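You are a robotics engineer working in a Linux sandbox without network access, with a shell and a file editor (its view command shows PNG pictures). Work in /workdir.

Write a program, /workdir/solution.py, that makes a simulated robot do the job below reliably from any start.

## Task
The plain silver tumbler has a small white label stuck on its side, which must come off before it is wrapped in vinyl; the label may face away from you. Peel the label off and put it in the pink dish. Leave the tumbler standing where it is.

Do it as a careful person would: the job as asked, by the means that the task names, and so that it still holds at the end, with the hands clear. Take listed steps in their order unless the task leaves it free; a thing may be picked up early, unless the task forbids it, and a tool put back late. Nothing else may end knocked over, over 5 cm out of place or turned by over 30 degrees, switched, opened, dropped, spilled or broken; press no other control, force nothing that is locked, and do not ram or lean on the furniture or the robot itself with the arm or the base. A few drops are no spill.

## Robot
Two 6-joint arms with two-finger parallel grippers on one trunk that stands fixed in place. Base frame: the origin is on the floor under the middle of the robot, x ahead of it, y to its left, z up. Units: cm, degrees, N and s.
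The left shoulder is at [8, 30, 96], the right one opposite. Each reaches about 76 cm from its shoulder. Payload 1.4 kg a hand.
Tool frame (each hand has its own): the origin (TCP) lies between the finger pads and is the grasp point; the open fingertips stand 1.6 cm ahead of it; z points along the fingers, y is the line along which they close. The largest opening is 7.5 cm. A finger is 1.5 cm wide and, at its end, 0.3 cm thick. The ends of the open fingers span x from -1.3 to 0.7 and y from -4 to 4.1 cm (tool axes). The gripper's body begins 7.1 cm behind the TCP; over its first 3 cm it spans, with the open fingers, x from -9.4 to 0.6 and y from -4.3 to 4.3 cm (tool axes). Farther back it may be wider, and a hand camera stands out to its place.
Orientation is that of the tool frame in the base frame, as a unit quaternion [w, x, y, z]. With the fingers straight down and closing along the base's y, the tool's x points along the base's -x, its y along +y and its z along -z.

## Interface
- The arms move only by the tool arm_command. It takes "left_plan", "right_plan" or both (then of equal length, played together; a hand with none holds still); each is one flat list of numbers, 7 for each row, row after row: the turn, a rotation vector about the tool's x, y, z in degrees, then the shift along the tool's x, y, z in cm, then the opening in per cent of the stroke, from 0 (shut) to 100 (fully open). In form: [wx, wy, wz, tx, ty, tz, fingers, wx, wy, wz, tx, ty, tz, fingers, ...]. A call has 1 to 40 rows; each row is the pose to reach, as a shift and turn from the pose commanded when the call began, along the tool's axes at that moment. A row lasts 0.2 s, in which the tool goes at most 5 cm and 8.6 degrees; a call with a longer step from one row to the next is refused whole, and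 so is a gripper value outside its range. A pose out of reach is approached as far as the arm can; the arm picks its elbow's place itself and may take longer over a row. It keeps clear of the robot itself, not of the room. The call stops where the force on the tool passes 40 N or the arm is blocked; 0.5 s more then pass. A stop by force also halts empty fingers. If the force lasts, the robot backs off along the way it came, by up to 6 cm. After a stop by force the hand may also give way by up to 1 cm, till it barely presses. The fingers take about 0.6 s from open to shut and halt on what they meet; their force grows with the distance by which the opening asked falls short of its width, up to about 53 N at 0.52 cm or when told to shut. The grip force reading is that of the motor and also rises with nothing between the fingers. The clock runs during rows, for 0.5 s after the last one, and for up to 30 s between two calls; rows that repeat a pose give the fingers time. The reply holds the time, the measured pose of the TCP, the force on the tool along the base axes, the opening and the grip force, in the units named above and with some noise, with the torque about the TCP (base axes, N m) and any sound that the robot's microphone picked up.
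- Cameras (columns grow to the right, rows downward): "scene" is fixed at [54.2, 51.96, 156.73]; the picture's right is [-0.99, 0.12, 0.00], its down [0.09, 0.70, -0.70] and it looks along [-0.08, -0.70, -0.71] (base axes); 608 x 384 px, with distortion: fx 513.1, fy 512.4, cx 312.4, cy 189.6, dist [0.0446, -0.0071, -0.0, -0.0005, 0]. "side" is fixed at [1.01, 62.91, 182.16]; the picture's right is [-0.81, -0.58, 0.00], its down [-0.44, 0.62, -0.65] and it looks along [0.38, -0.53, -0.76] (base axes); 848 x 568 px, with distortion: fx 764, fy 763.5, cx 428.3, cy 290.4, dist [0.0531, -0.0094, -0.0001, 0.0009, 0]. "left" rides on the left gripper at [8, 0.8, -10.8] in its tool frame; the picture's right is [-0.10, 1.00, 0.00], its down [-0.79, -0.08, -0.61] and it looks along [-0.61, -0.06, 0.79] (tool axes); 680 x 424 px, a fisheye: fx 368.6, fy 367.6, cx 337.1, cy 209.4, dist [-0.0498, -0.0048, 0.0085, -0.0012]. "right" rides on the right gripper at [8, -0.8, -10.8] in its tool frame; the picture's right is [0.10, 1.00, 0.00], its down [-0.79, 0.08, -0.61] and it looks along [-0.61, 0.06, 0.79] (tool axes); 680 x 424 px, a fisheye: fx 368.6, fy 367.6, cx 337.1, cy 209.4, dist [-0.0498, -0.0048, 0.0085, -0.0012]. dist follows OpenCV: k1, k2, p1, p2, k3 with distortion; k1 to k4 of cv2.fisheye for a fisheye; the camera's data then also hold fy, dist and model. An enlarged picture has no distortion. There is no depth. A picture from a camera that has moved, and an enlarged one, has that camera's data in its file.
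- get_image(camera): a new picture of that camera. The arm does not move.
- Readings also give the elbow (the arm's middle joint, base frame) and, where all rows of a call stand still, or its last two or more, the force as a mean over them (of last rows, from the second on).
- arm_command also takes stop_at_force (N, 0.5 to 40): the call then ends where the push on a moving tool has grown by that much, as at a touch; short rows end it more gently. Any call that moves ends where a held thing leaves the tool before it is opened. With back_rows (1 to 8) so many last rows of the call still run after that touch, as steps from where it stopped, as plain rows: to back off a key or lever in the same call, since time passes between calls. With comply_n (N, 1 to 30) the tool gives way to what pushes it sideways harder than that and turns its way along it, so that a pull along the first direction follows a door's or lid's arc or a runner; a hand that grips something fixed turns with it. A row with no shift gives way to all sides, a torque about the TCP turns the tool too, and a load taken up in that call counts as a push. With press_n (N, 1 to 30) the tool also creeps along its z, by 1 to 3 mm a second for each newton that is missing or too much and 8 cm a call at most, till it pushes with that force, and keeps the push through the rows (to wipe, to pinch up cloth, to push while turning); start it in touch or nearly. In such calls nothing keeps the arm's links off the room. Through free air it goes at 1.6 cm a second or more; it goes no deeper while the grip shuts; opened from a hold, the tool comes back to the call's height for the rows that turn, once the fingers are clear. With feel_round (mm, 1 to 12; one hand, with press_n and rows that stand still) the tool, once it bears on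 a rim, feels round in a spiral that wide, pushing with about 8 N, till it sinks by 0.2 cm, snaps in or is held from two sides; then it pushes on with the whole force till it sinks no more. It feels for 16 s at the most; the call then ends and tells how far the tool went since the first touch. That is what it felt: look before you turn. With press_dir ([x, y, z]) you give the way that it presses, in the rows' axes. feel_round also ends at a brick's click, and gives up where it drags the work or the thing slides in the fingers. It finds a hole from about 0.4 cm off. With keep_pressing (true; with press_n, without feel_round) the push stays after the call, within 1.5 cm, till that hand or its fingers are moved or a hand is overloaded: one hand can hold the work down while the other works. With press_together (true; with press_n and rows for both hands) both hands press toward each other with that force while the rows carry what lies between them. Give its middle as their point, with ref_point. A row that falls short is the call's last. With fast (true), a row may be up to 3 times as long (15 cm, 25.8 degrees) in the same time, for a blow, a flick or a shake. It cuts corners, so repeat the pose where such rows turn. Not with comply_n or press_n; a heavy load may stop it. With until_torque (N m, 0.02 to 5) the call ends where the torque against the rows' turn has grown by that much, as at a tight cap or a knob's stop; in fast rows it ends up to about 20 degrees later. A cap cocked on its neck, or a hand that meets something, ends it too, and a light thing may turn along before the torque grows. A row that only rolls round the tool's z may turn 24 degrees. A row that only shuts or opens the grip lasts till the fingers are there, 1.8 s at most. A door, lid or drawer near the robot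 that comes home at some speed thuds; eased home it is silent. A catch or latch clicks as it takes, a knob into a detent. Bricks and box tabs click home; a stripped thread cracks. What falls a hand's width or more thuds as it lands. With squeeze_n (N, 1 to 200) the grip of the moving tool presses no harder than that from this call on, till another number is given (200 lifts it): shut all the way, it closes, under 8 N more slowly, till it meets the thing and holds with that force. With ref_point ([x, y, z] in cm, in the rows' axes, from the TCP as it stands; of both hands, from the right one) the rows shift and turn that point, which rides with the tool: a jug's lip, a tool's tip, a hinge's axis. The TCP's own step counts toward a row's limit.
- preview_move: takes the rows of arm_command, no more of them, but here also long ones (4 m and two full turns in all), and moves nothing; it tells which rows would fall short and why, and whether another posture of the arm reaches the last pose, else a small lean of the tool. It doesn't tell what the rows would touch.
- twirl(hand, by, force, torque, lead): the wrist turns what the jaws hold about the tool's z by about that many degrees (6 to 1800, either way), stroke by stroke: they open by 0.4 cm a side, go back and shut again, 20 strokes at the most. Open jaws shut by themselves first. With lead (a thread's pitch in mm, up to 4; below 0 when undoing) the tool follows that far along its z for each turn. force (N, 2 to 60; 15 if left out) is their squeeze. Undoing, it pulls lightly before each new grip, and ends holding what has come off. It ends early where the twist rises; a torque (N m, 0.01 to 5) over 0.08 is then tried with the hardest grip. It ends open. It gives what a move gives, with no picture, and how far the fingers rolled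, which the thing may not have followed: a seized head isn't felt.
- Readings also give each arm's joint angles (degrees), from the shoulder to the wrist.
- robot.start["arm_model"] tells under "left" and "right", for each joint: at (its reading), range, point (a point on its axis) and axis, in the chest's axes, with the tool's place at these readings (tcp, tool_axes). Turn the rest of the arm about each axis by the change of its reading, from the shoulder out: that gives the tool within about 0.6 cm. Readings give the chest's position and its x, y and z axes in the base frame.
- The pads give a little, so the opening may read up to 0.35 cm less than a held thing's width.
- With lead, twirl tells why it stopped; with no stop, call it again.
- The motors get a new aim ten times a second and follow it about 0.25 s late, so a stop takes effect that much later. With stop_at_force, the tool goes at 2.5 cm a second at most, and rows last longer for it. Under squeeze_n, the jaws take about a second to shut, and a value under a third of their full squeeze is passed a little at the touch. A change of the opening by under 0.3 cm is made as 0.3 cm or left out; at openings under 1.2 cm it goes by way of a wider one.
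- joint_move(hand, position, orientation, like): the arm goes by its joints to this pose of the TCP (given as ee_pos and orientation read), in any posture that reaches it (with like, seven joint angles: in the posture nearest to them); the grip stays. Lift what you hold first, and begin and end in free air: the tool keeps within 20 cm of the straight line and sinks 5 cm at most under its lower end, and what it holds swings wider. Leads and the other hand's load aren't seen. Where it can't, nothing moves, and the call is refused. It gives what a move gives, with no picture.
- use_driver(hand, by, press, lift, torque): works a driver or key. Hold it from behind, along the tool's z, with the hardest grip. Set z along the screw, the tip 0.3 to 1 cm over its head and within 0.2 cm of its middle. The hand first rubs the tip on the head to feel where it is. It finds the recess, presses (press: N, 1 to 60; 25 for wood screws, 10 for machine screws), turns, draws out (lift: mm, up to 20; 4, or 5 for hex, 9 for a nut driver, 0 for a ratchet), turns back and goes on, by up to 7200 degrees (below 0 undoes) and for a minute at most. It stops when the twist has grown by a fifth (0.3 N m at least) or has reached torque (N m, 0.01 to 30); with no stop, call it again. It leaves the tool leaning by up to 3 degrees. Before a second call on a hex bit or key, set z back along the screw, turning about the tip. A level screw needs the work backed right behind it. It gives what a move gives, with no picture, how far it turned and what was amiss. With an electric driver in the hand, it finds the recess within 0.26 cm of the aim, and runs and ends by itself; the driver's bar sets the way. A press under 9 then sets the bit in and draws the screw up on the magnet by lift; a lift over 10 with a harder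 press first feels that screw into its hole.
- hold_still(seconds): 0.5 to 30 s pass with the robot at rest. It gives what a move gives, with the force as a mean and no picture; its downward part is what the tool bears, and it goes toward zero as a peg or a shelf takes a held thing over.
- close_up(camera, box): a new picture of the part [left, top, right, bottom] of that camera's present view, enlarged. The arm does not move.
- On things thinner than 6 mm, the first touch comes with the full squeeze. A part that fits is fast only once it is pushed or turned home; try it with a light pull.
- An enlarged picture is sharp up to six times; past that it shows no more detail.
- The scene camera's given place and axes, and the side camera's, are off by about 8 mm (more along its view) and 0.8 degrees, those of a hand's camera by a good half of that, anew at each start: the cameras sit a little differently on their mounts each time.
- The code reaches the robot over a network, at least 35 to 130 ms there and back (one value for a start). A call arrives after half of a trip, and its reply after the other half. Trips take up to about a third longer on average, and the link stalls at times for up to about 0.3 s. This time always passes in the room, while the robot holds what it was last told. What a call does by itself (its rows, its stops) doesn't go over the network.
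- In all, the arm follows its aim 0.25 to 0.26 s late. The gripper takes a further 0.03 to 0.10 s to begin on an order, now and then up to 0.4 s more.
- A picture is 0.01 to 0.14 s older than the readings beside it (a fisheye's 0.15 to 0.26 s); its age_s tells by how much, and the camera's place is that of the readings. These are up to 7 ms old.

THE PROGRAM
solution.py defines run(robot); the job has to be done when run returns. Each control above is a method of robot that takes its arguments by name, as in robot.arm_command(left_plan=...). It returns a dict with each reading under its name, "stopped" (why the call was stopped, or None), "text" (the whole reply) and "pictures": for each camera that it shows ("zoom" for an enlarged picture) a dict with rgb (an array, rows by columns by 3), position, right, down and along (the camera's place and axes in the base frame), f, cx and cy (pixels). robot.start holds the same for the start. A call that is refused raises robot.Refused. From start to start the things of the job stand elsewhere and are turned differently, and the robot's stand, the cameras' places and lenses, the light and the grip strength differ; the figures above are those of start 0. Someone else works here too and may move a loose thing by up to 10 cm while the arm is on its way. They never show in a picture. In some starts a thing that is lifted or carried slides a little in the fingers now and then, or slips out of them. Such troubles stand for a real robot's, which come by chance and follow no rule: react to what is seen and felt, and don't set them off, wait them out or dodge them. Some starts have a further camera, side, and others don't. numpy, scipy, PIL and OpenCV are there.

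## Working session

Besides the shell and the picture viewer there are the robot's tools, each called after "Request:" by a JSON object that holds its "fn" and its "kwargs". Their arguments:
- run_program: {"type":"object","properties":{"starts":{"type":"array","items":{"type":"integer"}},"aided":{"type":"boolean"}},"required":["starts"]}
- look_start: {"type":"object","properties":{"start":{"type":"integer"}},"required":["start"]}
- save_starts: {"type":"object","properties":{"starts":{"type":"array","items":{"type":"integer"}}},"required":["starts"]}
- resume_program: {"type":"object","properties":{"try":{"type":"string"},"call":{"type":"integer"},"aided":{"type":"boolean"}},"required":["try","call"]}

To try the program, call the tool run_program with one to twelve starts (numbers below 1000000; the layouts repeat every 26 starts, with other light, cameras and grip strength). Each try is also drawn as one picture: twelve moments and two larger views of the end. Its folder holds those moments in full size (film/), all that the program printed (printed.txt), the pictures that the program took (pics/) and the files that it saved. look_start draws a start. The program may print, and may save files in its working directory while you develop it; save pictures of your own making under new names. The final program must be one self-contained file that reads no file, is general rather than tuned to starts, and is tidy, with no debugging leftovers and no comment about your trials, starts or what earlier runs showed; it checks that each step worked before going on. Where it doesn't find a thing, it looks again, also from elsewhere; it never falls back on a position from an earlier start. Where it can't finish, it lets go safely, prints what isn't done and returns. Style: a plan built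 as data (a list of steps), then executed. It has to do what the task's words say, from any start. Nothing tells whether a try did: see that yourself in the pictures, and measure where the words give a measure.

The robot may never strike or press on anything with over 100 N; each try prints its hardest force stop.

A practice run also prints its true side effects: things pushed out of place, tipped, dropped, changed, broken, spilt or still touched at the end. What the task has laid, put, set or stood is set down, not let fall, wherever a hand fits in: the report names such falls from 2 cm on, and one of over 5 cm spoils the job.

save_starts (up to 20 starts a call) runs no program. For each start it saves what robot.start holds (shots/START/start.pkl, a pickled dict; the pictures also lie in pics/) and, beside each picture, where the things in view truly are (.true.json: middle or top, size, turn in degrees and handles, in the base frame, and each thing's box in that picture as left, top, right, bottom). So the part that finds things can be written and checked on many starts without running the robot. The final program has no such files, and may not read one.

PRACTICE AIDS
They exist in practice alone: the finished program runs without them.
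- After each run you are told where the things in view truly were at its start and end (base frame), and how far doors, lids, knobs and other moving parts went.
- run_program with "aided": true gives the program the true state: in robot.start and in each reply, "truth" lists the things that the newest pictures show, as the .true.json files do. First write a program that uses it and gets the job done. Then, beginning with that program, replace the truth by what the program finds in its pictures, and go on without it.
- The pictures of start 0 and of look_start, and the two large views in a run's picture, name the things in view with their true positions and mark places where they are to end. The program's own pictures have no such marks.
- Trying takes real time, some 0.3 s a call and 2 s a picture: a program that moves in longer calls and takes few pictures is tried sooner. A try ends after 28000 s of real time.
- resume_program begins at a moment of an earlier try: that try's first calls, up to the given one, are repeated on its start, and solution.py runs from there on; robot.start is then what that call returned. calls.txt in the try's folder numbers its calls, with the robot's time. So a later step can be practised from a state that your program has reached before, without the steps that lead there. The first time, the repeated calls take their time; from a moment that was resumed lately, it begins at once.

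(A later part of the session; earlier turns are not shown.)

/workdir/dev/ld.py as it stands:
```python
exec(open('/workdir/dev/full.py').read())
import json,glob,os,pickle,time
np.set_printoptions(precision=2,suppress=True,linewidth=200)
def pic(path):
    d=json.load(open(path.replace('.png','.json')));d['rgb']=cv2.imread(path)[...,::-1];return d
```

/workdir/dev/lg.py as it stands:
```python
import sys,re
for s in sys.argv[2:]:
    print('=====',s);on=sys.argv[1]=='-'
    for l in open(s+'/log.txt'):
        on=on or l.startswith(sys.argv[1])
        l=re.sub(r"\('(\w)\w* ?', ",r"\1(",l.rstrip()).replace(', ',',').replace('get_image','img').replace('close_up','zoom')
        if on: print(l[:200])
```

```bash
cd /workdir && cat dev/p3.py; cat dev/dbg.py
```

```text
# -------------------------------------------------------------------- the arms

class Reach:
    """An arm's kinematics, worked out from its model.

    A posture is six angles: the heading of the arm's plane, the upper arm's lean from upright,
    the bends of the elbow and the wrist in that plane, the hand's swing out of it, and its roll.
    """

    def __init__(self, start, side):
        model = start["arm_model"][side]
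        chest = Pose(np.array(start["chest position"]), np.array(start["chest axes"]).T)
        tool = Pose(chest.to_base(model["tcp"]), chest.axes @ np.array(model["tool_axes"]).T)
        hub, shoulder, _, elbow, bend, swing, roll = chest.to_base(model["point"])
        axes = np.array(model["axis"]) @ chest.axes.T
        wrist = swing + axes[5] * ((roll - swing) @ axes[5])
        self.hub = hub * [1, 1, 0]
        self.shoulder = np.array([np.linalg.norm((shoulder - hub)[:2]), shoulder[2]])
        self.links = np.linalg.norm([elbow - shoulder, bend - elbow, wrist - bend], axis=1)
        self.wrist = tool.to_own(wrist)
        self.signs = np.round([axes[0][2], 1, 1, 1, -axes[5] @ tool.axes[:, 0], axes[6] @ tool.axes[:, 2]])
        zero = np.delete(model["at"], 2) - self.signs * self._posture(tool)[0]
        self.ranges = np.delete(model["range"], 2, 0) - zero[:, None]

    def _posture(self, pose):
        """The posture for a pose, and how much farther the arm could stretch there."""
        upper, fore, hand = self.links
        wrist = pose.to_base(self.wrist) - self.hub
        yaw = heading(wrist)
        fingers = turn(0, 0, -yaw) @ pose.axes[:, 2]
        pitch, swing = np.arctan2(-fingers[2], fingers[0]), np.arcsin(fingers[1])
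        unrolled = turn(0, 0, yaw) @ turn(0, np.degrees(pitch), 0) @ aimed(np.degrees(swing))
        roll = heading(unrolled.T @ pose.axes[:, 0])
        span = [np.linalg.norm(wrist[:2]) - hand * np.cos(pitch), wrist[2] + hand * np.sin(pitch)] - self.shoulder
        length = np.linalg.norm(span)
        elbow = np.arccos(np.clip((length ** 2 - upper ** 2 - fore ** 2) / (2 * upper * fore), -1, 1))
        lean = np.arctan2(*span) - np.arctan2(fore * np.sin(elbow), upper + fore * np.cos(elbow))
        bends = np.degrees([lean, elbow, pitch + np.pi / 2 - lean - elbow, swing])
        return np.r_[yaw, bends, roll], upper + fore - length

    def _pose(self, posture):
        yaw, *bends, swing, roll = posture
        leans = np.radians(np.cumsum(bends))
        out, up = self.shoulder + [self.links @ np.sin(leans), self.links @ np.cos(leans)]
        axes = turn(0, 0, yaw) @ turn(0, sum(bends) - 90, 0) @ aimed(swing, 0, roll)
        return Pose(self.hub + out * level(yaw) + up * UP - axes @ self.wrist, axes)

    def spare(self, pose):
        """How much reach is left at a pose; three degrees of a joint count as 1 cm."""
        posture, stretch = self._posture(pose)
        angles = self.signs * posture
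        return min(stretch, np.min([angles - self.ranges[:, 0], self.ranges[:, 1] - angles]) / 3)

    def nearest(self, pose, way=None):
        """The pose, drawn in (along a way, if given) as far as keeps the elbow from going straight."""
        if way is None:
            way = unit((self.hub - pose.to_base(self.wrist)) * [1, 1, 0])
        for _ in range(4):
            pose = pose.shifted(max(LEAST_SPARE - self._posture(pose)[1], 0) * way)
        return pose

    def straight(self, start, goal, parts):
        """Poses on the straight way from one pose to the other."""
        rotation = turn_vector(start.axes.T @ goal.axes)
        return [self.nearest(Pose(start.at + part * (goal.at - start.at), start.axes @ turn(*part * rotation)))
                for part in parts]

    def sweep(self, start, goal, parts):
        """Poses on the way that turns each joint evenly; fingers level at both ends stay so."""
        first, last = (self._posture(self.nearest(pose))[0] for pose in (start, goal))
        return [self._pose(first + part * (last - first)) for part in parts]

    def leading(self, command, poses):
        """Commands that lead the arm from the first pose through the others, ahead by its joints' play."""
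        postures = [self._posture(pose)[0] for pose in poses]
        lead = self._posture(command)[0] - postures[0]
        commands = []
        for before, posture in zip(postures, postures[1:]):
            lead = np.clip(lead + 6 * (posture - before), -JOINT_PLAY, JOINT_PLAY)
            commands.append(self._pose(posture + lead))
        return commands


def paced(way, start, goals, speed):
    """One pose for each row, from the start on a way through the goals, coming to rest at each."""
    poses = [start]
    for goal in goals:
        probes = way(poses[-1], goal, np.linspace(0, 1, 9))
        seconds = 8 * max(max(np.linalg.norm(b.at - a.at) / speed,
                              np.linalg.norm(turn_vector(a.axes.T @ b.axes)) / TURN_SPEED)
                          for a, b in zip(probes, probes[1:]))
        phases = np.linspace(0, np.pi, int(seconds / ROW_SECONDS) + 3)[1:]
        poses += way(poses[-1], goal, (1 - np.cos(phases)) / 2)
    return poses + poses[-1:] * 2


class Arm:
    """One arm: what it was told, what it reads and what its camera sees."""

    def __init__(self, robot, side):
        self.robot, self.side = robot, side
        self.reach = Reach(robot.start, side)
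        self._read(robot.start)
        self.command = self.home = self.pose
        self.rest = Pose(self.pose.at + REST_LIFT * UP, aimed(*CALIBRATION_TURNS[0]))
        self.opening = self.width
        self.lens = View(robot.start["pictures"][side])     # the camera, in the tool's axes
        self.lens.pose = Pose(self.pose.to_own(self.lens.pose.at), self.pose.axes.T @ self.lens.pose.axes)
        self.camera_error = None

    def _read(self, reply):
        w, x, y, z = reply[self.side + "_orientation"]
        self.pose = Pose(np.array(reply[self.side + "_ee_pos"]), Rotation.from_quat([x, y, z, w]).as_matrix())
        self.width = reply[self.side + "_grip_width"]

    def _play(self, poses, **options):
        for first in range(0, len(poses), ROWS_PER_CALL):
            batch = poses[first:first + ROWS_PER_CALL]
            rows = [[*turn_vector(self.command.axes.T @ pose.axes), *self.command.to_own(pose.at),
                     np.clip(100 * self.opening / STROKE, 0, 100)] for pose in batch]
            reply = self.robot.arm_command(**{self.side + "_plan": np.ravel(rows).tolist()}, **options)
            self._read(reply)
            self.command = batch[-1]
            stopped = reply["stopped"] or ("out of reach" in reply["text"] and "a pose was out of reach")
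            if stopped:
                self.command = self.pose
                raise (Lost if "left the tool" in stopped else Failed)(stopped)

    def move(self, *goals, speed=FAST, sweep=False):
        """Take the command through the poses, straight or by even turns of the joints."""
        self._play(paced(self.reach.sweep if sweep else self.reach.straight, self.command, goals, speed)[1:])

    def glide(self, goal):
        """Take the readings straight to a pose, also where a joint turns back on the way."""
        self._play(self.reach.leading(self.command, paced(self.reach.straight, self.pose, [goal], SLOW)))

    def steer(self, goal, speed=SLOW, short_way=None):
        """Move so that the readings end at the goal: the arm trails its command as it does now."""
        command = Pose(goal.at + self.command.at - self.pose.at, self.command.axes @ self.pose.axes.T @ goal.axes)
        self.move(self.reach.nearest(command, short_way), speed=speed)

    def grip(self, opening, **options):
        self.opening = opening
        self._play([self.command] * 6, **options)

    def holds_label(self):
        return self.opening == 0 and abs(self.width - LABEL_WIDTH) < 0.35

    def outward(self, point):
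        """The heading from the shoulder to a point."""
        return heading(point - self.reach.hub)

    def look(self, point=None, radius=None):
        """A view of the hand's camera: all of it, or enlarged about a point."""
        offset = 0.0 if self.camera_error is None else self.pose.axes @ self.camera_error
        if point is None:
            return View(self.robot.get_image(camera=self.side)["pictures"][self.side], offset)
        box = self.lens.box(self.pose.to_own(point - offset), radius)
        return View(self.robot.close_up(camera=self.side, box=box)["pictures"]["zoom"], offset)

    def calibrate(self):
        """Measure where the camera sits, by the open fingertips, until two grounds give the same."""
        self.opening = STROKE
        errors = []
        for angles in CALIBRATION_TURNS:
            self.move(Pose(self.rest.at, aimed(*angles)))
            error = camera_error(self.look(self.pose.to_base(TIP), 6.5), self.pose, self.width)
            if error is None:
                continue
            agreeing = [other for other in errors if np.linalg.norm(other - error) < 0.15]
            errors.append(error)
            if agreeing:
                self.camera_error = np.mean([error, *agreeing], 0)
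                return
        if not errors:
            raise Failed("the hand's camera does not make out the fingertips")
        self.camera_error = np.median(errors, 0)

    def hidden(self):
        """The part of the camera's picture that the fingers, and a label between them, may cover."""
        label = itertools.product((-2.0, 2.3), (-1.1, 1.1), (TIP[2],))
        points = np.array([*finger_points(self.width + 0.4), *label])
        corners = self.lens.project(points if self.camera_error is None else points - self.camera_error)
        mask = np.zeros(self.lens.grey.shape, np.uint8)
        return cv2.fillConvexPoly(mask, cv2.convexHull(corners.astype(np.int32)), 1)


def finger_points(opening):
    """Points on the outer faces of the fingers, in the tool's axes."""
    return [(x, side * (opening / 2 + TIP_THICKNESS + 0.36 * back), TIP[2] - back)
            for back in np.arange(0, 7.2, 0.5) for side in (-1, 1)
            for x in np.linspace(0.6, -0.3 - 1.15 * back, 2 + int(back))]


def hand_points(opening):
    """Points on the fingers, the gripper's body and its camera, in the tool's axes."""
    body = itertools.product(np.linspace(0.6, -9.4, 9), np.linspace(-4.5, 4.5, 9), (-7.1, -10.1))
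    camera = itertools.product((4.0, 7.0, 8.6, 10.2), (-2.0, 0.0, 2.0), (-10.0, -13.2))
    return np.array([*finger_points(opening), *body, *camera])


def arm_points(reach, pose, opening):
    """Points on the hand, the wrist and the forearm, in the base frame."""
    wrist = pose.to_base(reach.wrist)
    outward = unit((wrist - reach.hub) * [1, 1, 0])
    aside = np.cross(UP, outward)
    above = unit(np.cross(pose.axes[:, 2], aside))
    block = [wrist + 4 * a * aside + b * above + 4 * c * pose.axes[:, 2]
             for a in (-1, 1) for b in (-4, 2, 8) for c in (-1, 1)]
    forearm = [wrist + 5 * a * aside - b * outward for a in (-1, 1) for b in range(0, 25, 4)]
    return np.concatenate([pose.to_base(hand_points(opening)), block, forearm])


def gap_to_cylinder(points, foot, radius, height):
    """How near the points come to an upright cylinder."""
    beside = np.linalg.norm(points[:, :2] - foot[:2], axis=1) - radius
    over = points[:, 2] - foot[2] - height
    return np.min(np.minimum(np.maximum(beside, over), 0) + np.hypot(np.maximum(beside, 0), np.maximum(over, 0)))


class Relief:
    """The heights of the dish, what lies in it and the table around it, in the dish's axes."""

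    CELL, SPAN = 0.2, 30.0

    def __init__(self, scraps):
        radius = np.linalg.norm(grid(*[np.arange(-self.SPAN, self.SPAN, self.CELL)] * 2), axis=-1)
        heights = np.interp(radius, [DISH_FOOT_RADIUS, DISH_RADIUS, DISH_RADIUS + 0.1, DISH_RADIUS + 0.2],
                            [DISH_FLOOR, DISH_HEIGHT, DISH_HEIGHT, 0.6])
        heights[self._cells(np.reshape(scraps, (-1, 3)))] = DISH_FLOOR + SCRAP_HEIGHT
        self.heights = cv2.dilate(heights, disc(5))

    def _cells(self, points):
        cells = np.clip((points[..., :2] + self.SPAN) / self.CELL + 0.5, 0, 2 * self.SPAN / self.CELL - 1).astype(int)
        return cells[..., 0], cells[..., 1]

    def lowest(self, axes, spots, opening):
        """How low the fingertips can bring the label over each spot."""
        label = itertools.product(np.linspace(-1.6, 2.0, 7), (-0.8, 0.0, 0.8), (TIP[2],))
        wrist = itertools.product((-4.4,), (-4.0, 4.0), (-17.0, -24.0))
        points = np.array([*hand_points(opening), *label, *wrist]) - TIP
        margins = 0.15 + 0.05 * np.linalg.norm(points, axis=1)
        points = points @ axes.T
        return np.max(self.heights[self._cells(spots[:, None] + points)] + margins - points[:, 2], axis=1)


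# ======== dev only
np.set_printoptions(precision=2, suppress=True, linewidth=200)
_run = run
class _Spy:
    def __init__(s, robot):
        s._r = robot; s.start = robot.start; s.Refused = robot.Refused; s.n = 0
    def __getattr__(s, name):
        f = getattr(s._r, name)
        def g(**kw):
            r = f(**kw); s.n += 1; s.text = r.get('text')
            if name == 'arm_command':
                side = 'left' if 'left_plan' in kw else 'right'
                print(f"  #{s.n} t={r['t']} {side} {r[side+'_ee_pos']} w={r[side+'_grip_width']} {r['stopped'] or ''}", [(t['name'][:5], t['centre']) for t in r.get('truth') or () if t['name'] == 'size label'])
            elif r.get('truth'):
                print(f"  #{s.n} {name}", [(t['name'][:5], t['centre'], t.get('yaw'), t.get('tilt')) for t in r['truth'] if t['name'] in ('size label', 'blank tumbler', 'scrap dish')])
            return r
        return g
_see = Job.see_label
def _see2(s, span):
    _see(s, span); a = s.arm
    print('     label-tip', a.pose.to_own(s.label.at) - TIP, 'rot', turn_vector(a.pose.axes.T @ s.label.axes), 'at', s.label.at, 'spare %.1f' % a.reach.spare(a.command))
Job.see_label = _see2
_sd = Job.see_dish
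def _sd2(s, **kw):
    v = _sd(s, **kw); a = s.arm; r = s.release
    print('     dish', s.dish.at, 'tilt', turn_vector(s.dish.axes)[:2], 'tip', s.dish.to_own(a.pose.to_base(TIP)), 'pitch %.0f' % np.degrees(np.arcsin(-(s.dish.axes.T @ a.pose.axes)[2, 2])), 'low %.2f' % (s.relief.lowest(s.dish.axes.T @ a.pose.axes, s.dish.to_own(a.pose.to_base(TIP))[None] * [1, 1, 0], 1.6)[0] if r else 0), 'plan', *((r.entry[:2], r.spot[:2], np.array(r[:3]).round()) if r else ()), 'spare %.1f' % a.reach.spare(a.command))
    return v
Job.see_dish = _sd2
_bl = Job.best_lean
def _bl2(s):
    r = _bl(s); print('     lean', r, s.arm.side, 'spare %.2f' % s.arm.reach.spare(pinch_pose(s.label, PINCH_PRESS, r).shifted(-DESCENT_LAG * UP))); return r
Job.best_lean = _bl2
_wa = white_area
def white_area(v, d):
    r = _wa(v, d); print('     white %.2f' % r); return r
_ce = camera_error
def camera_error(*a):
    r = _ce(*a); print('     camera error', r); return r
_play = Arm._play; _joints = []
def _play2(s, poses, **o):
    c0, p0 = (s.reach._posture(p)[0] for p in (s.command, s.pose))
    _play(s, poses, **o)
    c1, p1 = (s.reach._posture(p)[0] for p in (s.command, s.pose))
    _joints.append([s.side == 'left', s.robot.n, *c0, *p0, *c1, *p1])
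    d = s.command.at - s.pose.at; r = turn_vector(s.pose.axes.T @ s.command.axes)
    if np.linalg.norm(d) > 3 or np.linalg.norm(r) > 8:
        print('  trouble: DIVERGED', d, r, 'rows', len(poses), 'spare', np.array([s.reach.spare(p) for p in poses[::2]]))
        print(s.robot.text)
Arm._play = _play2
_gl = Arm.glide
def _gl2(s, *g):
    _gl(s, *g); print('     glide miss', s.pose.to_base(TIP) - g[-1].to_base(TIP), turn_vector(g[-1].axes.T @ s.pose.axes))
Arm.glide = _gl2
_od = Job.follow_dish
def _od2(s):
    d = s.dish; _od(s); print('     tip', s.dish.to_own(s.arm.pose.to_base(TIP)), 'moved', s.dish.at - d.at)
Job.follow_dish = _od2
_shd = shows_dish
def shows_dish(view, dish, hidden):
    wall = dish.to_base((DISH_RADIUS - 1) * level(np.arange(0, 360, 10.0)) + (DISH_HEIGHT - 0.7) * UP)
    wall = wall[view.shows(wall) & (view.sample(hidden, wall) == 0)]
    print('     shows', np.sum(view.sample(pinkness(view), wall) > 0.5), 'of', len(wall)); return _shd(view, dish, hidden)
import builtins
_lines = []
def print(*a): _lines.append(' '.join(str(x) for x in a))
def run(robot):
    try: _run(_Spy(robot))
    finally:
        np.save('joints.npy', np.array(_joints))
        open('log.txt', 'w').write('\n'.join(_lines) + '\n')
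        for l in _lines:
            if l.startswith(('  trouble', 'Not done')): builtins.print(l[:110])
```

```bash
cd /workdir && ls runs/045 | head -20; python3 dev/lg.py 'set it down' runs/045/*1055* 2>/dev/null | head -60; python3 dev/lg.py 'set it down' runs/045/*1058* | head -80
```

```text
===== runs/045/*1055*
===== runs/045/*1058*ls: cannot access 'runs/045': No such file or directory
Traceback (most recent call last):
  File "/workdir/dev/lg.py", line 4, in <module>
    for l in open(s+'/log.txt'):
             ~~~~^^^^^^^^^^^^^^
FileNotFoundError: [Errno 2] No such file or directory: 'runs/045/*1058*/log.txt'
```

```bash
cd /workdir && ls runs | tail -30; cat dev/lg.py
```

```text
043_start37
043_start41
043_start46
043_start56
043_start60
043_start66
044_start1040
044_start1041
044_start1042
044_start1043
044_start1044
044_start1045
044_start1046
044_start1047
044_start1048
044_start1049
044_start1050
044_start1051
045_start1051
045_start1052
045_start1053
045_start1054
045_start1055
045_start1056
045_start1057
045_start1058
045_start1059
045_start1060
045_start1061
045_start1062
import sys,re
for s in sys.argv[2:]:
    print('=====',s);on=sys.argv[1]=='-'
    for l in open(s+'/log.txt'):
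        on=on or l.startswith(sys.argv[1])
        l=re.sub(r"\('(\w)\w* ?', ",r"\1(",l.rstrip()).replace(', ',',').replace('get_image','img').replace('close_up','zoom')
        if on: print(l[:200])
```

```bash
cd /workdir && python3 dev/lg.py 'carry it' runs/045_start1055 runs/045_start1058 runs/043_start41
```

```text
===== runs/045_start1055
carry it to the dish
  #28 t=51.1 left [60.31,-1.28,91.04] w=1.56  []
     dish [66.09 -8.27 76.78] tilt [1.85 4.94] tip [-5.81  6.35 13.61] pitch -5 low 8.12 plan [-2.1  2.1] [-0.7  0. ] [-47.  39.  75.] spare 6.5
set it down in the dish
  #30 t=55.0 left [62.79,-4.63,84.98] w=1.56  []
     glide miss [-0.05 -0.04  0.01] [-0.04 -0.22 -0.03]
     tip [-2.95  2.92  7.24] moved [ 0.17 -0.15  0.41]
  #32 t=57.2 left [63.39,-5.32,82.69] w=1.56  []
     glide miss [-0.08  0.07 -0.1 ] [-0.   -0.05 -0.07]
  #33 t=58.9 left [63.98,-6.1,82.72] w=1.56  []
     glide miss [-0.01  0.05 -0.2 ] [ 0.31  0.23 -0.18]
     tip [-1.48  1.29  4.35] moved [-0.12  0.15  0.39]
  #35 t=60.8 left [64.37,-6.67,82.56] w=1.56  []
     glide miss [-0.03  0.12 -0.31] [ 0.49  0.13 -0.02]
     tip [-0.85  0.57  3.8 ] moved [-0.31  0.24  0.2 ]
  #37 t=62.6 left [64.58,-7.15,81.72] w=1.56  []
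     glide miss [-0.06  0.22 -0.77] [ 1.04  0.3  -0.17]
     tip [ 0.41 -0.63  4.8 ] moved [-1.29  0.9  -1.92]
  #39 t=64.7 left [63.63,-6.57,81.36] w=1.56  []
     glide miss [ 0.35 -0.14  1.26] [-2.02 -0.3   0.55]
  #40 t=66.4 left [63.72,-6.66,81.74] w=2.16  []
  #41 t=69.0 left [63.56,-6.72,85.45] w=2.16  []
     glide miss [-0.17 -0.06 -0.29] [ 0.2  -0.09 -0.17]
see that it lies in the dish
  #42 t=71.2 left [63.42,-6.23,95.57] w=2.16  []
     dish [64.61 -6.61 77.83] tilt [1.11 2.8 ] tip [-0.81  0.06 16.9 ] pitch 28 low 3.96 plan [-2.1  2.1] [-0.7  0. ] [-47.  39.  75.] spare 4.6
     white 4.85
take the hand away
  #45 t=77.7 left [39.65,29.79,101.06] w=2.16  []
see that the tumbler stands
Done: the label lies in the pink dish and the tumbler stands where it was.
===== runs/045_start1058
carry it to the dish
  #28 t=48.0 right [64.68,-9.92,94.06] w=1.56  []
     dish [ 71.77 -11.22  81.  ] tilt [-1.94 -1.7 ] tip [-5.11  0.99 13.42] pitch -4 low 8.14 plan [-2.8  0. ] [0.7 2.1] [ 2. 42. 75.] spare 4.1
set it down in the dish
  #30 t=51.2 right [66.09,-11.04,88.36] w=1.56  []
     glide miss [-0.06  0.1  -0.25] [-0.04  0.22  0.03]
     tip [-4.01 -0.01  7.43] moved [ 0.15  0.1  -0.01]
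  #32 t=53.6 right [67.31,-11.01,85.98] w=1.56  []
     glide miss [-0.07  0.09 -0.15] [-0.08  0.28 -0.08]
  #33 t=55.4 right [68.54,-10.33,86.17] w=1.56  []
     glide miss [-0.08  0.06 -0.17] [0.14 0.13 0.23]
     tip [-0.45 -1.14  4.63] moved [-1.26  1.9   0.03]
  #35 t=57.8 right [68.63,-7.81,85.62] w=1.56  []
     glide miss [-0.04 -0.02 -0.12] [ 0.16 -0.11 -0.03]
     shows 12 of 17
     tip [-0.51  1.38  3.88] moved [0. 0. 0.]
  #37 t=59.8 right [70.03,-7.17,84.95] w=1.56  []
     glide miss [-0.03 -0.05  0.03] [-0.08  0.06  0.4 ]
     shows 8 of 15
  trouble: the dish is not where it was
  #39 t=63.2 right [69.99,-7.21,90.61] w=1.56  []
     glide miss [-0.05 -0.04 -0.35] [ 0.29  0.04 -0.17]
carry it to the dish
  #40 t=69.4 right [52.99,-22.66,105.78] w=1.56  []
  #42 t=73.2 left [39.82,29.56,105.01] w=7.5  []
  #46 t=78.5 right [63.49,-11.4,94.18] w=1.56  []
     dish [ 71.56 -10.55  80.98] tilt [-2.1  -1.68] tip [-6.08 -1.2  13.43] pitch -1 low 6.77 plan [-2.8  0. ] [0.7 2.1] [ 1. 42. 75.] spare 5.1
set it down in the dish
  #48 t=82.0 right [65.9,-10.41,88.5] w=1.56  []
     glide miss [-0.04  0.01 -0.09] [0.19 0.11 0.36]
     tip [-4.14  0.11  7.58] moved [ 0.31 -0.1   0.01]
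  #50 t=84.3 right [67.35,-10.59,86.04] w=1.56  []
     glide miss [ 0.03  0.01 -0.09] [ 0.17  0.07 -0.  ]
  #51 t=86.0 right [68.5,-9.75,86.32] w=1.56  []
     glide miss [-0.06  0.15 -0.01] [0.05 0.27 0.16]
     tip [-1.72  0.7   4.89] moved [0.03 0.16 0.03]
  #53 t=87.9 right [69.92,-9.18,85.68] w=1.56  []
     glide miss [ 0.01 -0.12 -0.05] [-0.08  0.15  0.19]
     tip [-0.37  1.39  4.22] moved [-0.08 -0.11 -0.28]
  #55 t=90.0 right [71.14,-8.47,84.65] w=1.56  []
     glide miss [-0.08  0.03  0.01] [ 0.08  0.12 -0.06]
     tip [0.57 2.2  2.92] moved [ 0.04 -0.08  0.  ]
  #57 t=91.4 right [71.39,-8.54,84.33] w=1.56  []
     glide miss [0.12 0.04 0.1 ] [-0.26 -0.06  0.21]
  #58 t=93.4 right [71.45,-8.6,84.37] w=2.16  []
  #59 t=95.9 right [71.36,-8.68,88.0] w=2.16  []
     glide miss [-0.1  -0.08 -0.38] [ 0.58  0.08 -0.2 ]
see that it lies in the dish
  #60 t=104.4 right [70.58,-11.34,96.45] w=2.16  []
     dish [72.31 -9.61 80.95] tilt [ 0.43 -2.99] tip [ 0.38 -1.35 14.69] pitch 34 low 3.41 plan [-2.8  0. ] [0.7 2.1] [ 1. 42. 75.] spare 5.0
     white 4.08
take the hand away
  #63 t=110.4 right [40.13,-30.26,100.27] w=2.16  []
see that the tumbler stands
Done: the label lies in the pink dish and the tumbler stands where it was.
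===== runs/043_start41
carry it to the dish
  #28 t=52.2 left [59.14,-4.17,90.99] w=1.58  [s([58.6,-4.2,93.1])]
  #29 img [s([58.6,-4.2,93.1],171.0,94),s([65.1,-7.5,81.5],-147.0,0),b([72.0,10.0,90.2],-180.0,0)]
     dish [66.66 -7.41 77.06] tilt [0.29 3.6 ] tip [-6.88  2.77 13.51] pitch -3 low 7.50 plan [-2.1  0.7] [0.  0.7] [-17.  39. -75.] spare 6.9
set it down in the dish
  #30 t=56.0 left [62.54,-5.91,85.1] w=1.58  [s([62.0,-6.3,87.0])]
     glide miss [-0.07 -0.01 -0.06] [ 0.11  0.12 -0.05]
  #31 img [s([62.0,-6.3,87.0],-98.0,88),s([65.1,-7.5,81.5],-147.0,0),b([72.0,10.0,90.2],-180.0,0)]
     tip [-3.66  0.72  7.16] moved [0.55 0.28 0.45]
  #32 t=58.4 left [63.92,-5.95,83.05] w=1.58  [s([63.5,-6.4,84.8])]
     glide miss [-0.06 -0.03 -0.09] [ 0.13 -0.11  0.07]
  #33 img [s([63.5,-6.4,84.8],-84.0,84),s([65.1,-7.5,81.5],-147.0,0),b([72.0,10.0,90.2],-180.0,0)]
     shows 26 of 26
     tip [-2.15  0.67  5.1 ] moved [0. 0. 0.]
  #34 t=60.4 left [64.63,-5.94,82.9] w=1.58  [s([64.4,-6.5,84.2])]
     glide miss [-0.12  0.01 -0.29] [-0.17 -0.13  0.04]
  #35 img [s([64.4,-6.5,84.2],-58.0,73),s([65.2,-7.6,81.5],-147.0,0),b([72.0,10.0,90.2],-180.0,0)]
     tip [-1.43  0.71  4.37] moved [-0.06 -0.    0.32]
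  #36 t=62.3 left [65.42,-6.01,82.81] w=1.58  [s([65.2,-6.7,83.8])]
     glide miss [-0.06 -0.03 -0.16] [-0.1   0.11 -0.05]
  #37 img [s([65.3,-6.7,83.8],-47.0,62),s([65.2,-7.6,81.5],-148.0,0),b([72.0,10.0,90.2],-180.0,0)]
     tip [-0.37  0.53  3.95] moved [-0.38  0.15  0.14]
  #38 t=64.3 left [66.2,-6.11,82.93] w=1.58  [s([66.3,-6.9,84.3])]
     glide miss [ 0.27 -0.23  0.36] [ 0.59  0.07 -0.19]
  #39 img [s([66.1,-6.8,83.9],-40.0,53),s([65.2,-7.6,81.5],-148.0,0),b([72.0,10.0,90.2],-180.0,0)]
     tip [0.93 0.09 4.96] moved [-0.76  0.4  -1.02]
  #40 t=66.4 left [65.24,-5.5,81.44] w=1.58  [s([65.1,-6.1,82.0])]
     glide miss [ 0.1  -0.02  0.29] [ 0.86 -0.07 -0.08]
  #41 t=68.4 left [65.29,-5.51,81.58] w=2.16  [s([64.9,-5.7,80.7])]
  #42 t=71.0 left [65.26,-5.47,85.16] w=2.18  [s([64.7,-5.5,80.4])]
     glide miss [-0.04  0.04 -0.43] [-0.39  0.    0.16]
see that it lies in the dish
  #43 t=79.6 left [64.81,-5.71,92.67] w=2.18  [s([64.7,-5.5,80.4])]
  #44 img [s([64.7,-5.5,80.4],-38.0,0),s([64.8,-7.1,81.5],-148.0,0),b([72.0,10.0,90.2],-180.0,0)]
     dish [64.99 -6.59 77.74] tilt [1.33 2.96] tip [ 0.31  0.59 14.13] pitch 28 low 3.93 plan [-2.1  0.7] [0.  0.7] [-17.  39. -75.] spare 4.3
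  #45 zoom [s([64.7,-5.5,80.4],-38.0,0),s([64.8,-7.1,81.5],-148.0,0),b([72.0,10.0,90.2],-180.0,0)]
     white 3.82
take the hand away
  #46 t=87.1 left [39.69,29.94,101.25] w=2.18  [s([64.7,-5.5,80.4])]
see that the tumbler stands
  #47 img [s([64.7,-5.5,80.4],-38.0,0),s([64.8,-7.1,81.5],-148.0,0),b([72.0,10.0,90.2],-180.0,0)]
  #48 img [s([64.7,-5.5,80.4],-38.0,0),s([64.8,-7.1,81.5],-148.0,0),b([72.0,10.0,90.2],-180.0,0)]
Done: the label lies in the pink dish and the tumbler stands where it was.
```

```bash
cd /workdir && cat dev/jt.py; python3 dev/jt.py 28 runs/045_start1055; python3 dev/jt.py 28 runs/043_start41; ls runs/045_start1055 runs/045_start1055/pics runs/045_start1055/film; sed -n 33,42p runs/045_start1055/calls.txt | cut -c1-300
```

```text
import numpy as np,sys
np.set_printoptions(precision=1,suppress=True,linewidth=200,sign=' ',floatmode='fixed')
for d in sys.argv[2:]:
    J=np.load(d+'/joints.npy');print(d)
    for r in J[-int(sys.argv[1]):]:
        c0,p0,c1,p1=r[2:].reshape(4,6);print(int(r[1]),'cmd',c1,'dc',c1-c0,'c-p',c1-p1)
runs/045_start1055
3 cmd [-0.3  4.9 78.7 76.5  0.1 -0.2] dc [  0.0 -21.6  -0.0   0.8   0.1  -0.5] c-p [ 0.1 -0.7 -0.2  0.2  0.0 -0.2]
5 cmd [ -1.6  -2.2  87.7  67.0   5.4 -10.3] dc [ -1.3  -7.1   9.0  -9.5   5.3 -10.0] c-p [-0.0 -0.7  0.7 -0.6  0.4 -0.1]
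7 cmd [-36.0  52.8  35.3  32.0   4.1  87.6] dc [-34.4  55.0 -52.4 -35.0  -1.3  97.9] c-p [-0.1  1.2 -1.2 -0.3  0.1  0.5]
10 cmd [-32.1   5.3  94.9  29.5  25.8 -19.8] dc [   3.9  -47.5   59.6   -2.6   21.7 -107.4] c-p [ 0.1 -0.6  0.3  0.0  0.4 -0.2]
13 cmd [-28.7  30.5 105.5 -37.7  30.3  -2.2] dc [  3.4  25.2  10.7 -67.2   4.5  17.6] c-p [ 0.2  0.7  0.1 -0.3  0.2  0.2]
15 cmd [-26.1  39.2  89.7 -28.8  27.8  -3.3] dc [  2.6   8.7 -15.8   8.9  -2.5  -1.2] c-p [ 0.4  0.9 -0.7  0.5 -0.7 -0.6]
17 cmd [-25.2  42.0  83.6 -25.7  26.2  -3.2] dc [ 0.9  2.8 -6.1  3.1 -1.6  0.2] c-p [ 0.3  0.9 -0.7  0.4 -0.4 -0.4]
19 cmd [-24.6  44.4  79.2 -23.7  25.7  -3.0] dc [ 0.6  2.4 -4.5  2.0 -0.5  0.1] c-p [ 0.4  0.7 -0.5  0.4 -0.4 -0.3]
21 cmd [-23.8  46.5  74.8 -21.5  24.9  -2.9] dc [ 0.8  2.0 -4.3  2.2 -0.8  0.2] c-p [ 0.2  0.5 -0.4  0.5 -0.3 -0.1]
23 cmd [-23.2  49.1  69.9 -19.1  24.4  -2.8] dc [ 0.6  2.6 -4.9  2.3 -0.6  0.1] c-p [ 0.3  0.7  0.1 -0.2 -0.4 -0.0]
25 cmd [-23.2  49.1  69.9 -19.1  24.4  -2.8] dc [ 0.0  0.0  0.0  0.0  0.0  0.0] c-p [ 0.3  0.5  0.0 -0.0 -0.4 -0.0]
26 cmd [-24.7  43.5  79.5 -23.1  25.8  -3.1] dc [-1.5 -5.5  9.6 -3.9  1.5 -0.3] c-p [-0.2 -0.9  0.3 -0.6  0.3 -0.2]
27 cmd [-28.3  33.6  95.8 -29.1  29.4  -3.8] dc [ -3.6 -10.0  16.3  -6.0   3.5  -0.7] c-p [-0.3 -1.0  0.4 -0.4  0.4 -0.6]
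28 cmd [-29.5  54.3  90.0 -54.7 -17.5  88.1] dc [ -1.2  20.8  -5.8 -25.7 -46.9  91.9] c-p [-0.2  0.7 -0.4 -0.9 -0.3  0.5]
30 cmd [-31.0  63.3  74.8 -39.1 -16.4  74.6] dc [ -1.5   9.0 -15.2  15.6   1.1 -13.5] c-p [-0.2  0.8 -0.5  0.7  0.2 -0.2]
32 cmd [-31.4  66.3  69.6 -32.9 -15.6  76.3] dc [-0.4  3.0 -5.2  6.2  0.8  1.7] c-p [-0.2  0.9 -0.8  0.8  0.4  0.4]
33 cmd [-32.0  62.2  62.0 -11.9 -14.6  79.0] dc [-0.6 -4.2 -7.6 21.0  1.0  2.7] c-p [-0.2 -1.0 -0.3  0.1  0.1  0.4]
35 cmd [-32.7  65.7  48.1  11.2 -13.0  81.4] dc [ -0.7   3.5 -13.9  23.1   1.5   2.4] c-p [-0.3  0.6 -0.2  0.0  0.3  0.2]
37 cmd [-33.5  75.4  21.4  39.1 -11.1  83.2] dc [ -0.8   9.8 -26.8  27.9   1.9   1.8] c-p [-0.3 -0.6  1.5 -1.1  0.2  0.2]
39 cmd [-33.5  69.0  37.1  28.1 -11.7  82.7] dc [  0.0  -6.4  15.8 -11.0  -0.6  -0.5] c-p [-0.3  0.8 -1.5  1.9 -0.2 -0.4]
40 cmd [-33.5  69.0  37.1  28.1 -11.7  82.7] dc [ 0.0  0.0  0.0  0.0  0.0  0.0] c-p [-0.2  0.9 -1.0  1.5 -0.3 -0.2]
41 cmd [-33.4  63.9  34.9  33.1 -11.7  82.7] dc [ 0.0 -5.1 -2.2  5.0  0.0  0.0] c-p [-0.1 -0.9 -0.9  0.8 -0.3 -0.0]
42 cmd [-37.2  50.7  48.5  20.9   4.2  87.6] dc [ -3.7 -13.2  13.6 -12.2  15.9   4.9] c-p [-0.3 -0.9  0.3 -0.6  0.5  0.3]
45 cmd [-0.3  4.9 78.7 76.5  0.1 -0.2] dc [ 36.9 -45.8  30.2  55.6  -4.1 -87.8] c-p [ 0.3 -0.3  0.3  0.3 -0.3 -0.3]
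runs/043_start41
3 cmd [ 0.0  5.1 77.5 77.4 -0.0  0.0] dc [  0.3 -21.2  -0.5   1.0  -0.5  -0.3] c-p [ 0.1 -0.5 -0.5  0.1 -0.2 -0.2]
5 cmd [ -1.3  -2.1  86.7  67.9   5.3 -10.0] dc [ -1.3  -7.1   9.1  -9.5   5.3 -10.0] c-p [-0.2 -0.7  0.7 -0.8  0.4 -0.5]
7 cmd [-36.5  49.8  40.7  29.6   4.2  87.6] dc [-35.2  51.9 -46.0 -38.3  -1.1  97.6] c-p [-0.1  0.6 -0.4 -0.7  0.1  0.5]
10 cmd [-33.6   5.6  94.4  30.0  26.9 -20.8] dc [   3.0  -44.2   53.8    0.4   22.8 -108.4] c-p [ 0.1 -0.5  0.5  0.1  0.5 -0.6]
13 cmd [-28.8  30.5 105.4 -37.6  30.7  -2.1] dc [  4.8  24.9  11.0 -67.6   3.7  18.8] c-p [ 0.2  0.7  0.1 -0.4  0.3  0.2]
15 cmd [-26.2  39.4  89.5 -29.0  28.0  -3.4] dc [  2.7   8.9 -15.9   8.6  -2.6  -1.3] c-p [ 0.3  0.7 -0.4  0.2 -0.4 -0.2]
17 cmd [-25.3  42.0  83.8 -26.0  26.5  -3.2] dc [ 0.8  2.6 -5.7  3.0 -1.5  0.2] c-p [ 0.3  0.7 -0.6  0.6 -0.2 -0.1]
19 cmd [-24.6  44.4  79.2 -23.9  26.0  -3.1] dc [ 0.7  2.5 -4.6  2.0 -0.6  0.1] c-p [ 0.3  1.0 -0.9  0.6 -0.2  0.0]
21 cmd [-24.0  47.1  74.4 -21.8  25.3  -2.9] dc [ 0.7  2.7 -4.8  2.1 -0.7  0.1] c-p [ 0.1  1.0 -1.0  0.9  0.1  0.1]
23 cmd [-23.4  49.8  69.4 -19.5  24.8  -2.8] dc [ 0.5  2.6 -5.0  2.3 -0.5  0.1] c-p [ 0.2  1.1 -1.1  0.8 -0.0  0.2]
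25 cmd [-23.4  49.8  69.4 -19.5  24.8  -2.8] dc [ 0.0  0.0  0.0  0.0  0.0  0.0] c-p [ 0.2  1.0 -0.9  0.7 -0.1  0.0]
26 cmd [-24.9  44.2  79.1 -23.5  26.2  -3.1] dc [-1.5 -5.5  9.7 -4.0  1.5 -0.3] c-p [-0.4 -1.0  0.5 -0.9  0.6 -0.2]
27 cmd [-28.4  34.3  95.5 -29.7  29.7  -3.8] dc [-3.5 -9.9 16.5 -6.2  3.5 -0.7] c-p [-0.3 -0.8  0.4 -0.8  0.5 -0.3]
28 cmd [-33.6  55.4  88.1 -53.6  16.8 -90.3] dc [ -5.2  21.1  -7.4 -23.8 -13.0 -86.5] c-p [-0.3  0.8 -0.5 -0.4 -0.4 -0.5]
30 cmd [-32.5  64.8  73.1 -40.2  15.3 -77.3] dc [  1.1   9.4 -15.0  13.3  -1.4  13.0] c-p [ 0.2  0.8 -0.6  0.8 -0.2  0.3]
32 cmd [-31.6  67.7  67.2 -33.0  14.2 -78.8] dc [ 0.9  2.9 -5.9  7.2 -1.1 -1.5] c-p [ 0.3  0.7 -0.5  0.9 -0.5 -0.4]
34 cmd [-30.8  63.2  60.7 -12.9  12.6 -81.2] dc [ 0.7 -4.5 -6.5 20.2 -1.6 -2.4] c-p [ 0.3 -1.0 -0.7  0.8 -0.6 -0.3]
36 cmd [-30.1  66.6  47.4   9.6  10.7 -83.1] dc [  0.8   3.4 -13.3  22.5  -1.9  -1.9] c-p [ 0.2  0.7 -0.5  0.6 -0.2 -0.2]
38 cmd [-29.3  75.1  23.1  36.3   8.5 -84.4] dc [  0.8   8.5 -24.4  26.7  -2.2  -1.3] c-p [ 0.2  0.1  1.5 -0.1 -0.2 -0.2]
40 cmd [-29.4  70.7  32.5  29.6   9.2 -83.8] dc [-0.1 -4.3  9.4 -6.7  0.7  0.6] c-p [ 0.1 -0.2 -0.9  1.1  0.3  0.2]
41 cmd [-29.4  70.7  32.5  29.6   9.2 -83.8] dc [ 0.0  0.0  0.0  0.0  0.0  0.0] c-p [ 0.1 -0.0 -1.0  1.2  0.3  0.2]
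42 cmd [-29.4  66.7  30.1  35.0   9.2 -83.8] dc [ 0.0 -4.0 -2.4  5.4  0.0  0.0] c-p [ 0.1 -1.4 -0.1  0.3  0.3  0.1]
43 cmd [-36.1  55.1  47.2  17.8   4.1  87.6] dc [ -6.7 -11.7  17.1 -17.1  -5.1 171.4] c-p [-0.2 -0.9  0.0 -0.2  0.0  0.3]
46 cmd [ 0.0  5.1 77.5 77.4 -0.0  0.0] dc [ 36.1 -50.0  30.4  59.5  -4.1 -87.6] c-p [ 0.3 -0.5  0.0  0.5 -0.2 -0.5]
runs/045_start1055:
calls.txt
film
film.png
joints.npy
log.txt
pics
printed.txt
solution.py

runs/045_start1055/film:
00_0s.png
01_0s.png
02_13s.png
03_19s.png
04_25s.png
05_37s.png
06_44s.png
07_57s.png
08_63s.png
09_69s.png
10_78s.png
11_78s.png

runs/045_start1055/pics:
000_left.json
000_left.png
000_right.json
000_right.png
000_scene.json
000_scene.png
000_side.json
000_side.png
001_scene.json
001_scene.png
002_side.json
002_side.png
004_zoom.json
004_zoom.png
007_zoom.json
007_zoom.png
010_left.json
010_left.png
011_zoom.json
011_zoom.png
014_zoom.json
014_zoom.png
015_zoom.json
015_zoom.png
017_zoom.json
017_zoom.png
020_zoom.json
020_zoom.png
022_zoom.json
022_zoom.png
024_zoom.json
024_zoom.png
027_zoom.json
027_zoom.png
029_zoom.json
029_zoom.png
037_left.json
037_left.png
039_left.json
039_left.png
043_left.json
043_left.png
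045_left.json
045_left.png
048_left.json
048_left.png
054_left.json
054_left.png
055_zoom.json
055_zoom.png
058_scene.json
058_scene.png
059_side.json
059_side.png
33 58.9 s arm_command
34 59.0 s get_image
35 60.8 s arm_command
36 60.8 s get_image
37 62.6 s arm_command
38 62.7 s get_image
39 64.7 s arm_command
40 66.4 s arm_command
41 69.0 s arm_command
42 71.2 s arm_command
```

```bash
cd /workdir && cat dev/lay.py | head -30; cat dev/mock.py; cat dev/t18.py; ls shots | head -40 | tr '\n' ' '
```

```text
LAY="0 67 10 51.8 -9;1 72 5 66.6 -22.8;2 72 5 77.4 -12.9;3 72 0 60.1 -23.7;4 72 10 77.2 -10;5 72 0 60.4 -5.5;6 77 10 64.3 2.1;7 72 10 59.9 -6.2;8 72 5 76.2 -17;9 72 5 73.5 -15.3;10 72 5 57.7 -5.9;11 77 0 58.7 -8.5;12 77 5 60.6 -19.1;13 77 5 69.3 -18.9;14 77 5 79.7 -12.1;15 72 10 65.1 -7.5;16 72 5 64.9 -8.4;17 67 5 56.1 -10.8;18 72 5 71.8 -10.5;19 72 10 54.2 .8;20 67 5 69.2 -12.1;21 72 5 64.6 -19.3;22 72 0 62.8 -14;23 77 5 71.3 -24;24 67 10 63 -2.2;25 67 5 50.4 -13"
LAY=[[float(x) for x in l.split()[1:]] for l in LAY.split(';')]
# kinematic mock: no pictures, vision answered from the truth
exec(open('/workdir/dev/ld.py').read());exec(open('/workdir/dev/lay.py').read())
import builtins,sys,copy
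class Refused(Exception): pass
class Mock:
    Refused=Refused
    def __init__(s,i,tum,dish,yaw=0.,faults=(),event=None):
        s.event=event
        s.start=pickle.load(open(f'/workdir/shots/{i}/start.pkl','rb'))
        s.tum=np.r_[tum,80.];s.dish=np.r_[dish,80.];s.label=label_on(s.tum,yaw);s.held=None;s.on=True;s.dropped=None
        s.arms={k:Arm(s,k) for k in('left','right')};s.t=0;s.notes=[];s.faults=Counter(faults);s.minroom=9;s.maxpitch=0
    def fault(s,k):
        if s.faults[k]>0: s.faults[k]-=1;return True
    def reply(s,**k):
        r=dict(stopped=None,text='',pictures={});r.update(k)
        for n,a in s.arms.items():
            x,y,z,w=Rotation.from_matrix(a.pose.axes).as_quat();r[n+'_ee_pos']=a.pose.at.tolist();r[n+'_orientation']=[w,x,y,z];r[n+'_grip_width']=a.width
        return r
    def arm_command(s,**k):
        n='left' if 'left_plan' in k else 'right';a=s.arms[n];rows=np.reshape(k[n+'_plan'],(-1,7));p0=prev=a.pose;assert len(rows)<=40
        for r in rows:
            p=Pose(p0.to_base(r[3:6]),p0.axes@turn(*r[:3]))
            if np.linalg.norm(p.at-prev.at)>5 or np.linalg.norm(turn_vector(prev.axes.T@p.axes))>8.6: s.notes.append('STEP');raise Refused('step')
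            if a.reach.spare(p)<-.3: s.notes.append('REACH %s'%a.reach._posture(p)[0].round());return s.reply(text='out of reach')
            prev=a.pose=p;s.t+=.2;tip=p.to_base(TIP)
            if r[6]==0 and s.on and np.linalg.norm(tip-s.label.at)<1 and not s.fault('pinch'): s.held=n;s.on=False
            if r[6]>0 and s.held==n: s.held=None;s.dropped=tip
            a.width=1.6 if s.held==n else r[6]*.075
            if s.held==n and tip[2]>88: s.maxpitch=max(s.maxpitch,abs(np.degrees(np.arcsin(p.axes[2,2]))))
            pts=arm_points(a.reach,p,a.width)
            if np.linalg.norm(tip-s.label.at)>6: s.minroom=min(s.minroom,gap_to_cylinder(pts,s.tum,3.7,20.5))
            if np.linalg.norm((tip-s.dish)[:2])>7: s.minroom=min(s.minroom,gap_to_cylinder(pts,s.dish,5.4,3))
        if s.event and s.t>s.event[0]:
            _,what,by=s.event;s.event=None;by=np.r_[by,0];s.notes.append('moved %s %s at %.0f'%(what,by[:2].round(),s.t))
            if what=='dish':
                s.dish=s.dish+by
                if s.dropped is not None: s.dropped=s.dropped+by
            else: s.tum=s.tum+by;s.label=s.label.shifted(by)
        s.t+=.5;return s.reply()
    def get_image(s,camera): return s.reply(pictures={camera:s.picture(camera)})
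    def close_up(s,camera,box): return s.reply(pictures={'zoom':s.picture(camera)})
    def picture(s,c):
        d=dict(s.start['pictures'][c])
        if c in s.arms:
            a=s.arms[c];d['position']=a.pose.to_base(a.lens.pose.at);d['right'],d['down'],d['along']=(a.pose.axes@a.lens.pose.axes).T
        return d
M=None;rng=np.random.default_rng(1)
find_tumbler=lambda v:M.tum+rng.normal(0,1.,3)*[1,1,0]
find_dish=lambda v:(0 if M.fault('dish') else .5,M.dish+rng.normal(0,1.,3)*[1,1,0])
def fit_dish(v,g,h,t):
    rim=M.dish+5.4*level(np.arange(0,360,10.))+3*UP;f=np.mean(v.shows(rim)&(v.sample(h,rim)==0))
    if t<1: return None if f<.2 else Pose(M.dish+rng.normal(0,.1,3),np.eye(3))
    if f<.95: M.notes.append('seen %.1f'%f)
    return None if f<.6 or M.fault('fit') else Pose(M.dish+rng.normal(0,.3,3),np.eye(3))
shows_dish=lambda v,d,h:np.linalg.norm((d.at-M.dish)[:2])<2.5 and not M.fault('shows')
shows_print=lambda *a:False
white_area=lambda *a:0 if M.dropped is None or np.linalg.norm((M.dropped-M.dish)[:2])>4 else 3
def find_scraps(*a):
    c=grid(*[np.arange(-.8,.9,.2)]*2).reshape(-1,3);c=c[np.linalg.norm(c,axis=1)<1.0];w=level(rng.uniform(0,360));return np.concatenate([c+1.5*w,c-1.1*w])
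def find_label(v,g,span):
    near=min(np.abs(x.to_own(v.pose.at+(M.label.at-v.pose.at)*np.linalg.norm(x.at-v.pose.at)/np.linalg.norm(M.label.at-v.pose.at))[:2]).max() for x in g)<span and abs(np.log(np.linalg.norm(g[0].at-v.pose.at)/np.linalg.norm(M.label.at-v.pose.at)))<.3
    ok=near and M.on and v.shows(M.label.at) and unit(M.label.at-v.pose.at)@M.label.axes[:,2]>.45 and not M.fault('label')
    return M.label if ok else None
camera_error=lambda *a:np.zeros(3)
def trial(i,tum,dish,**k):
    global M,print
    M=Mock(i,tum,dish,**k);out=[];print=lambda *a:out.append(' '.join(map(str,a)))
    t0=time.time()
    try: run(M)
    finally: print=builtins.print
    tr=[(out[j-1][:14],l[11:]) for j,l in enumerate(out) if l.startswith('  trouble')]
    print(i,np.round(tum),np.round(dish),out[-1][:28 if out[-1][0]=='N' else 4],'t %.0f room %.1f pitch %.0f'%(M.t,M.minroom,M.maxpitch),'drop',None if M.dropped is None else (M.dropped-M.dish).round(1),M.notes or '',tr or '',flush=True)
exec(open('/workdir/dev/mock.py').read())
from multiprocessing import Pool
def f(i):
    global rng;rng=np.random.default_rng(i);L=LAY[i%26];trial(i%26,L[:2],L[2:])
Pool(4).map(f,range(26))
0 1 10 11 12 13 14 15 16 17 18 19 2 20 21 22 23 24 25 26 27 28 29 3 30 31 32 33 34 35 36 37 38 39 4 5 6 7 8 9 
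```

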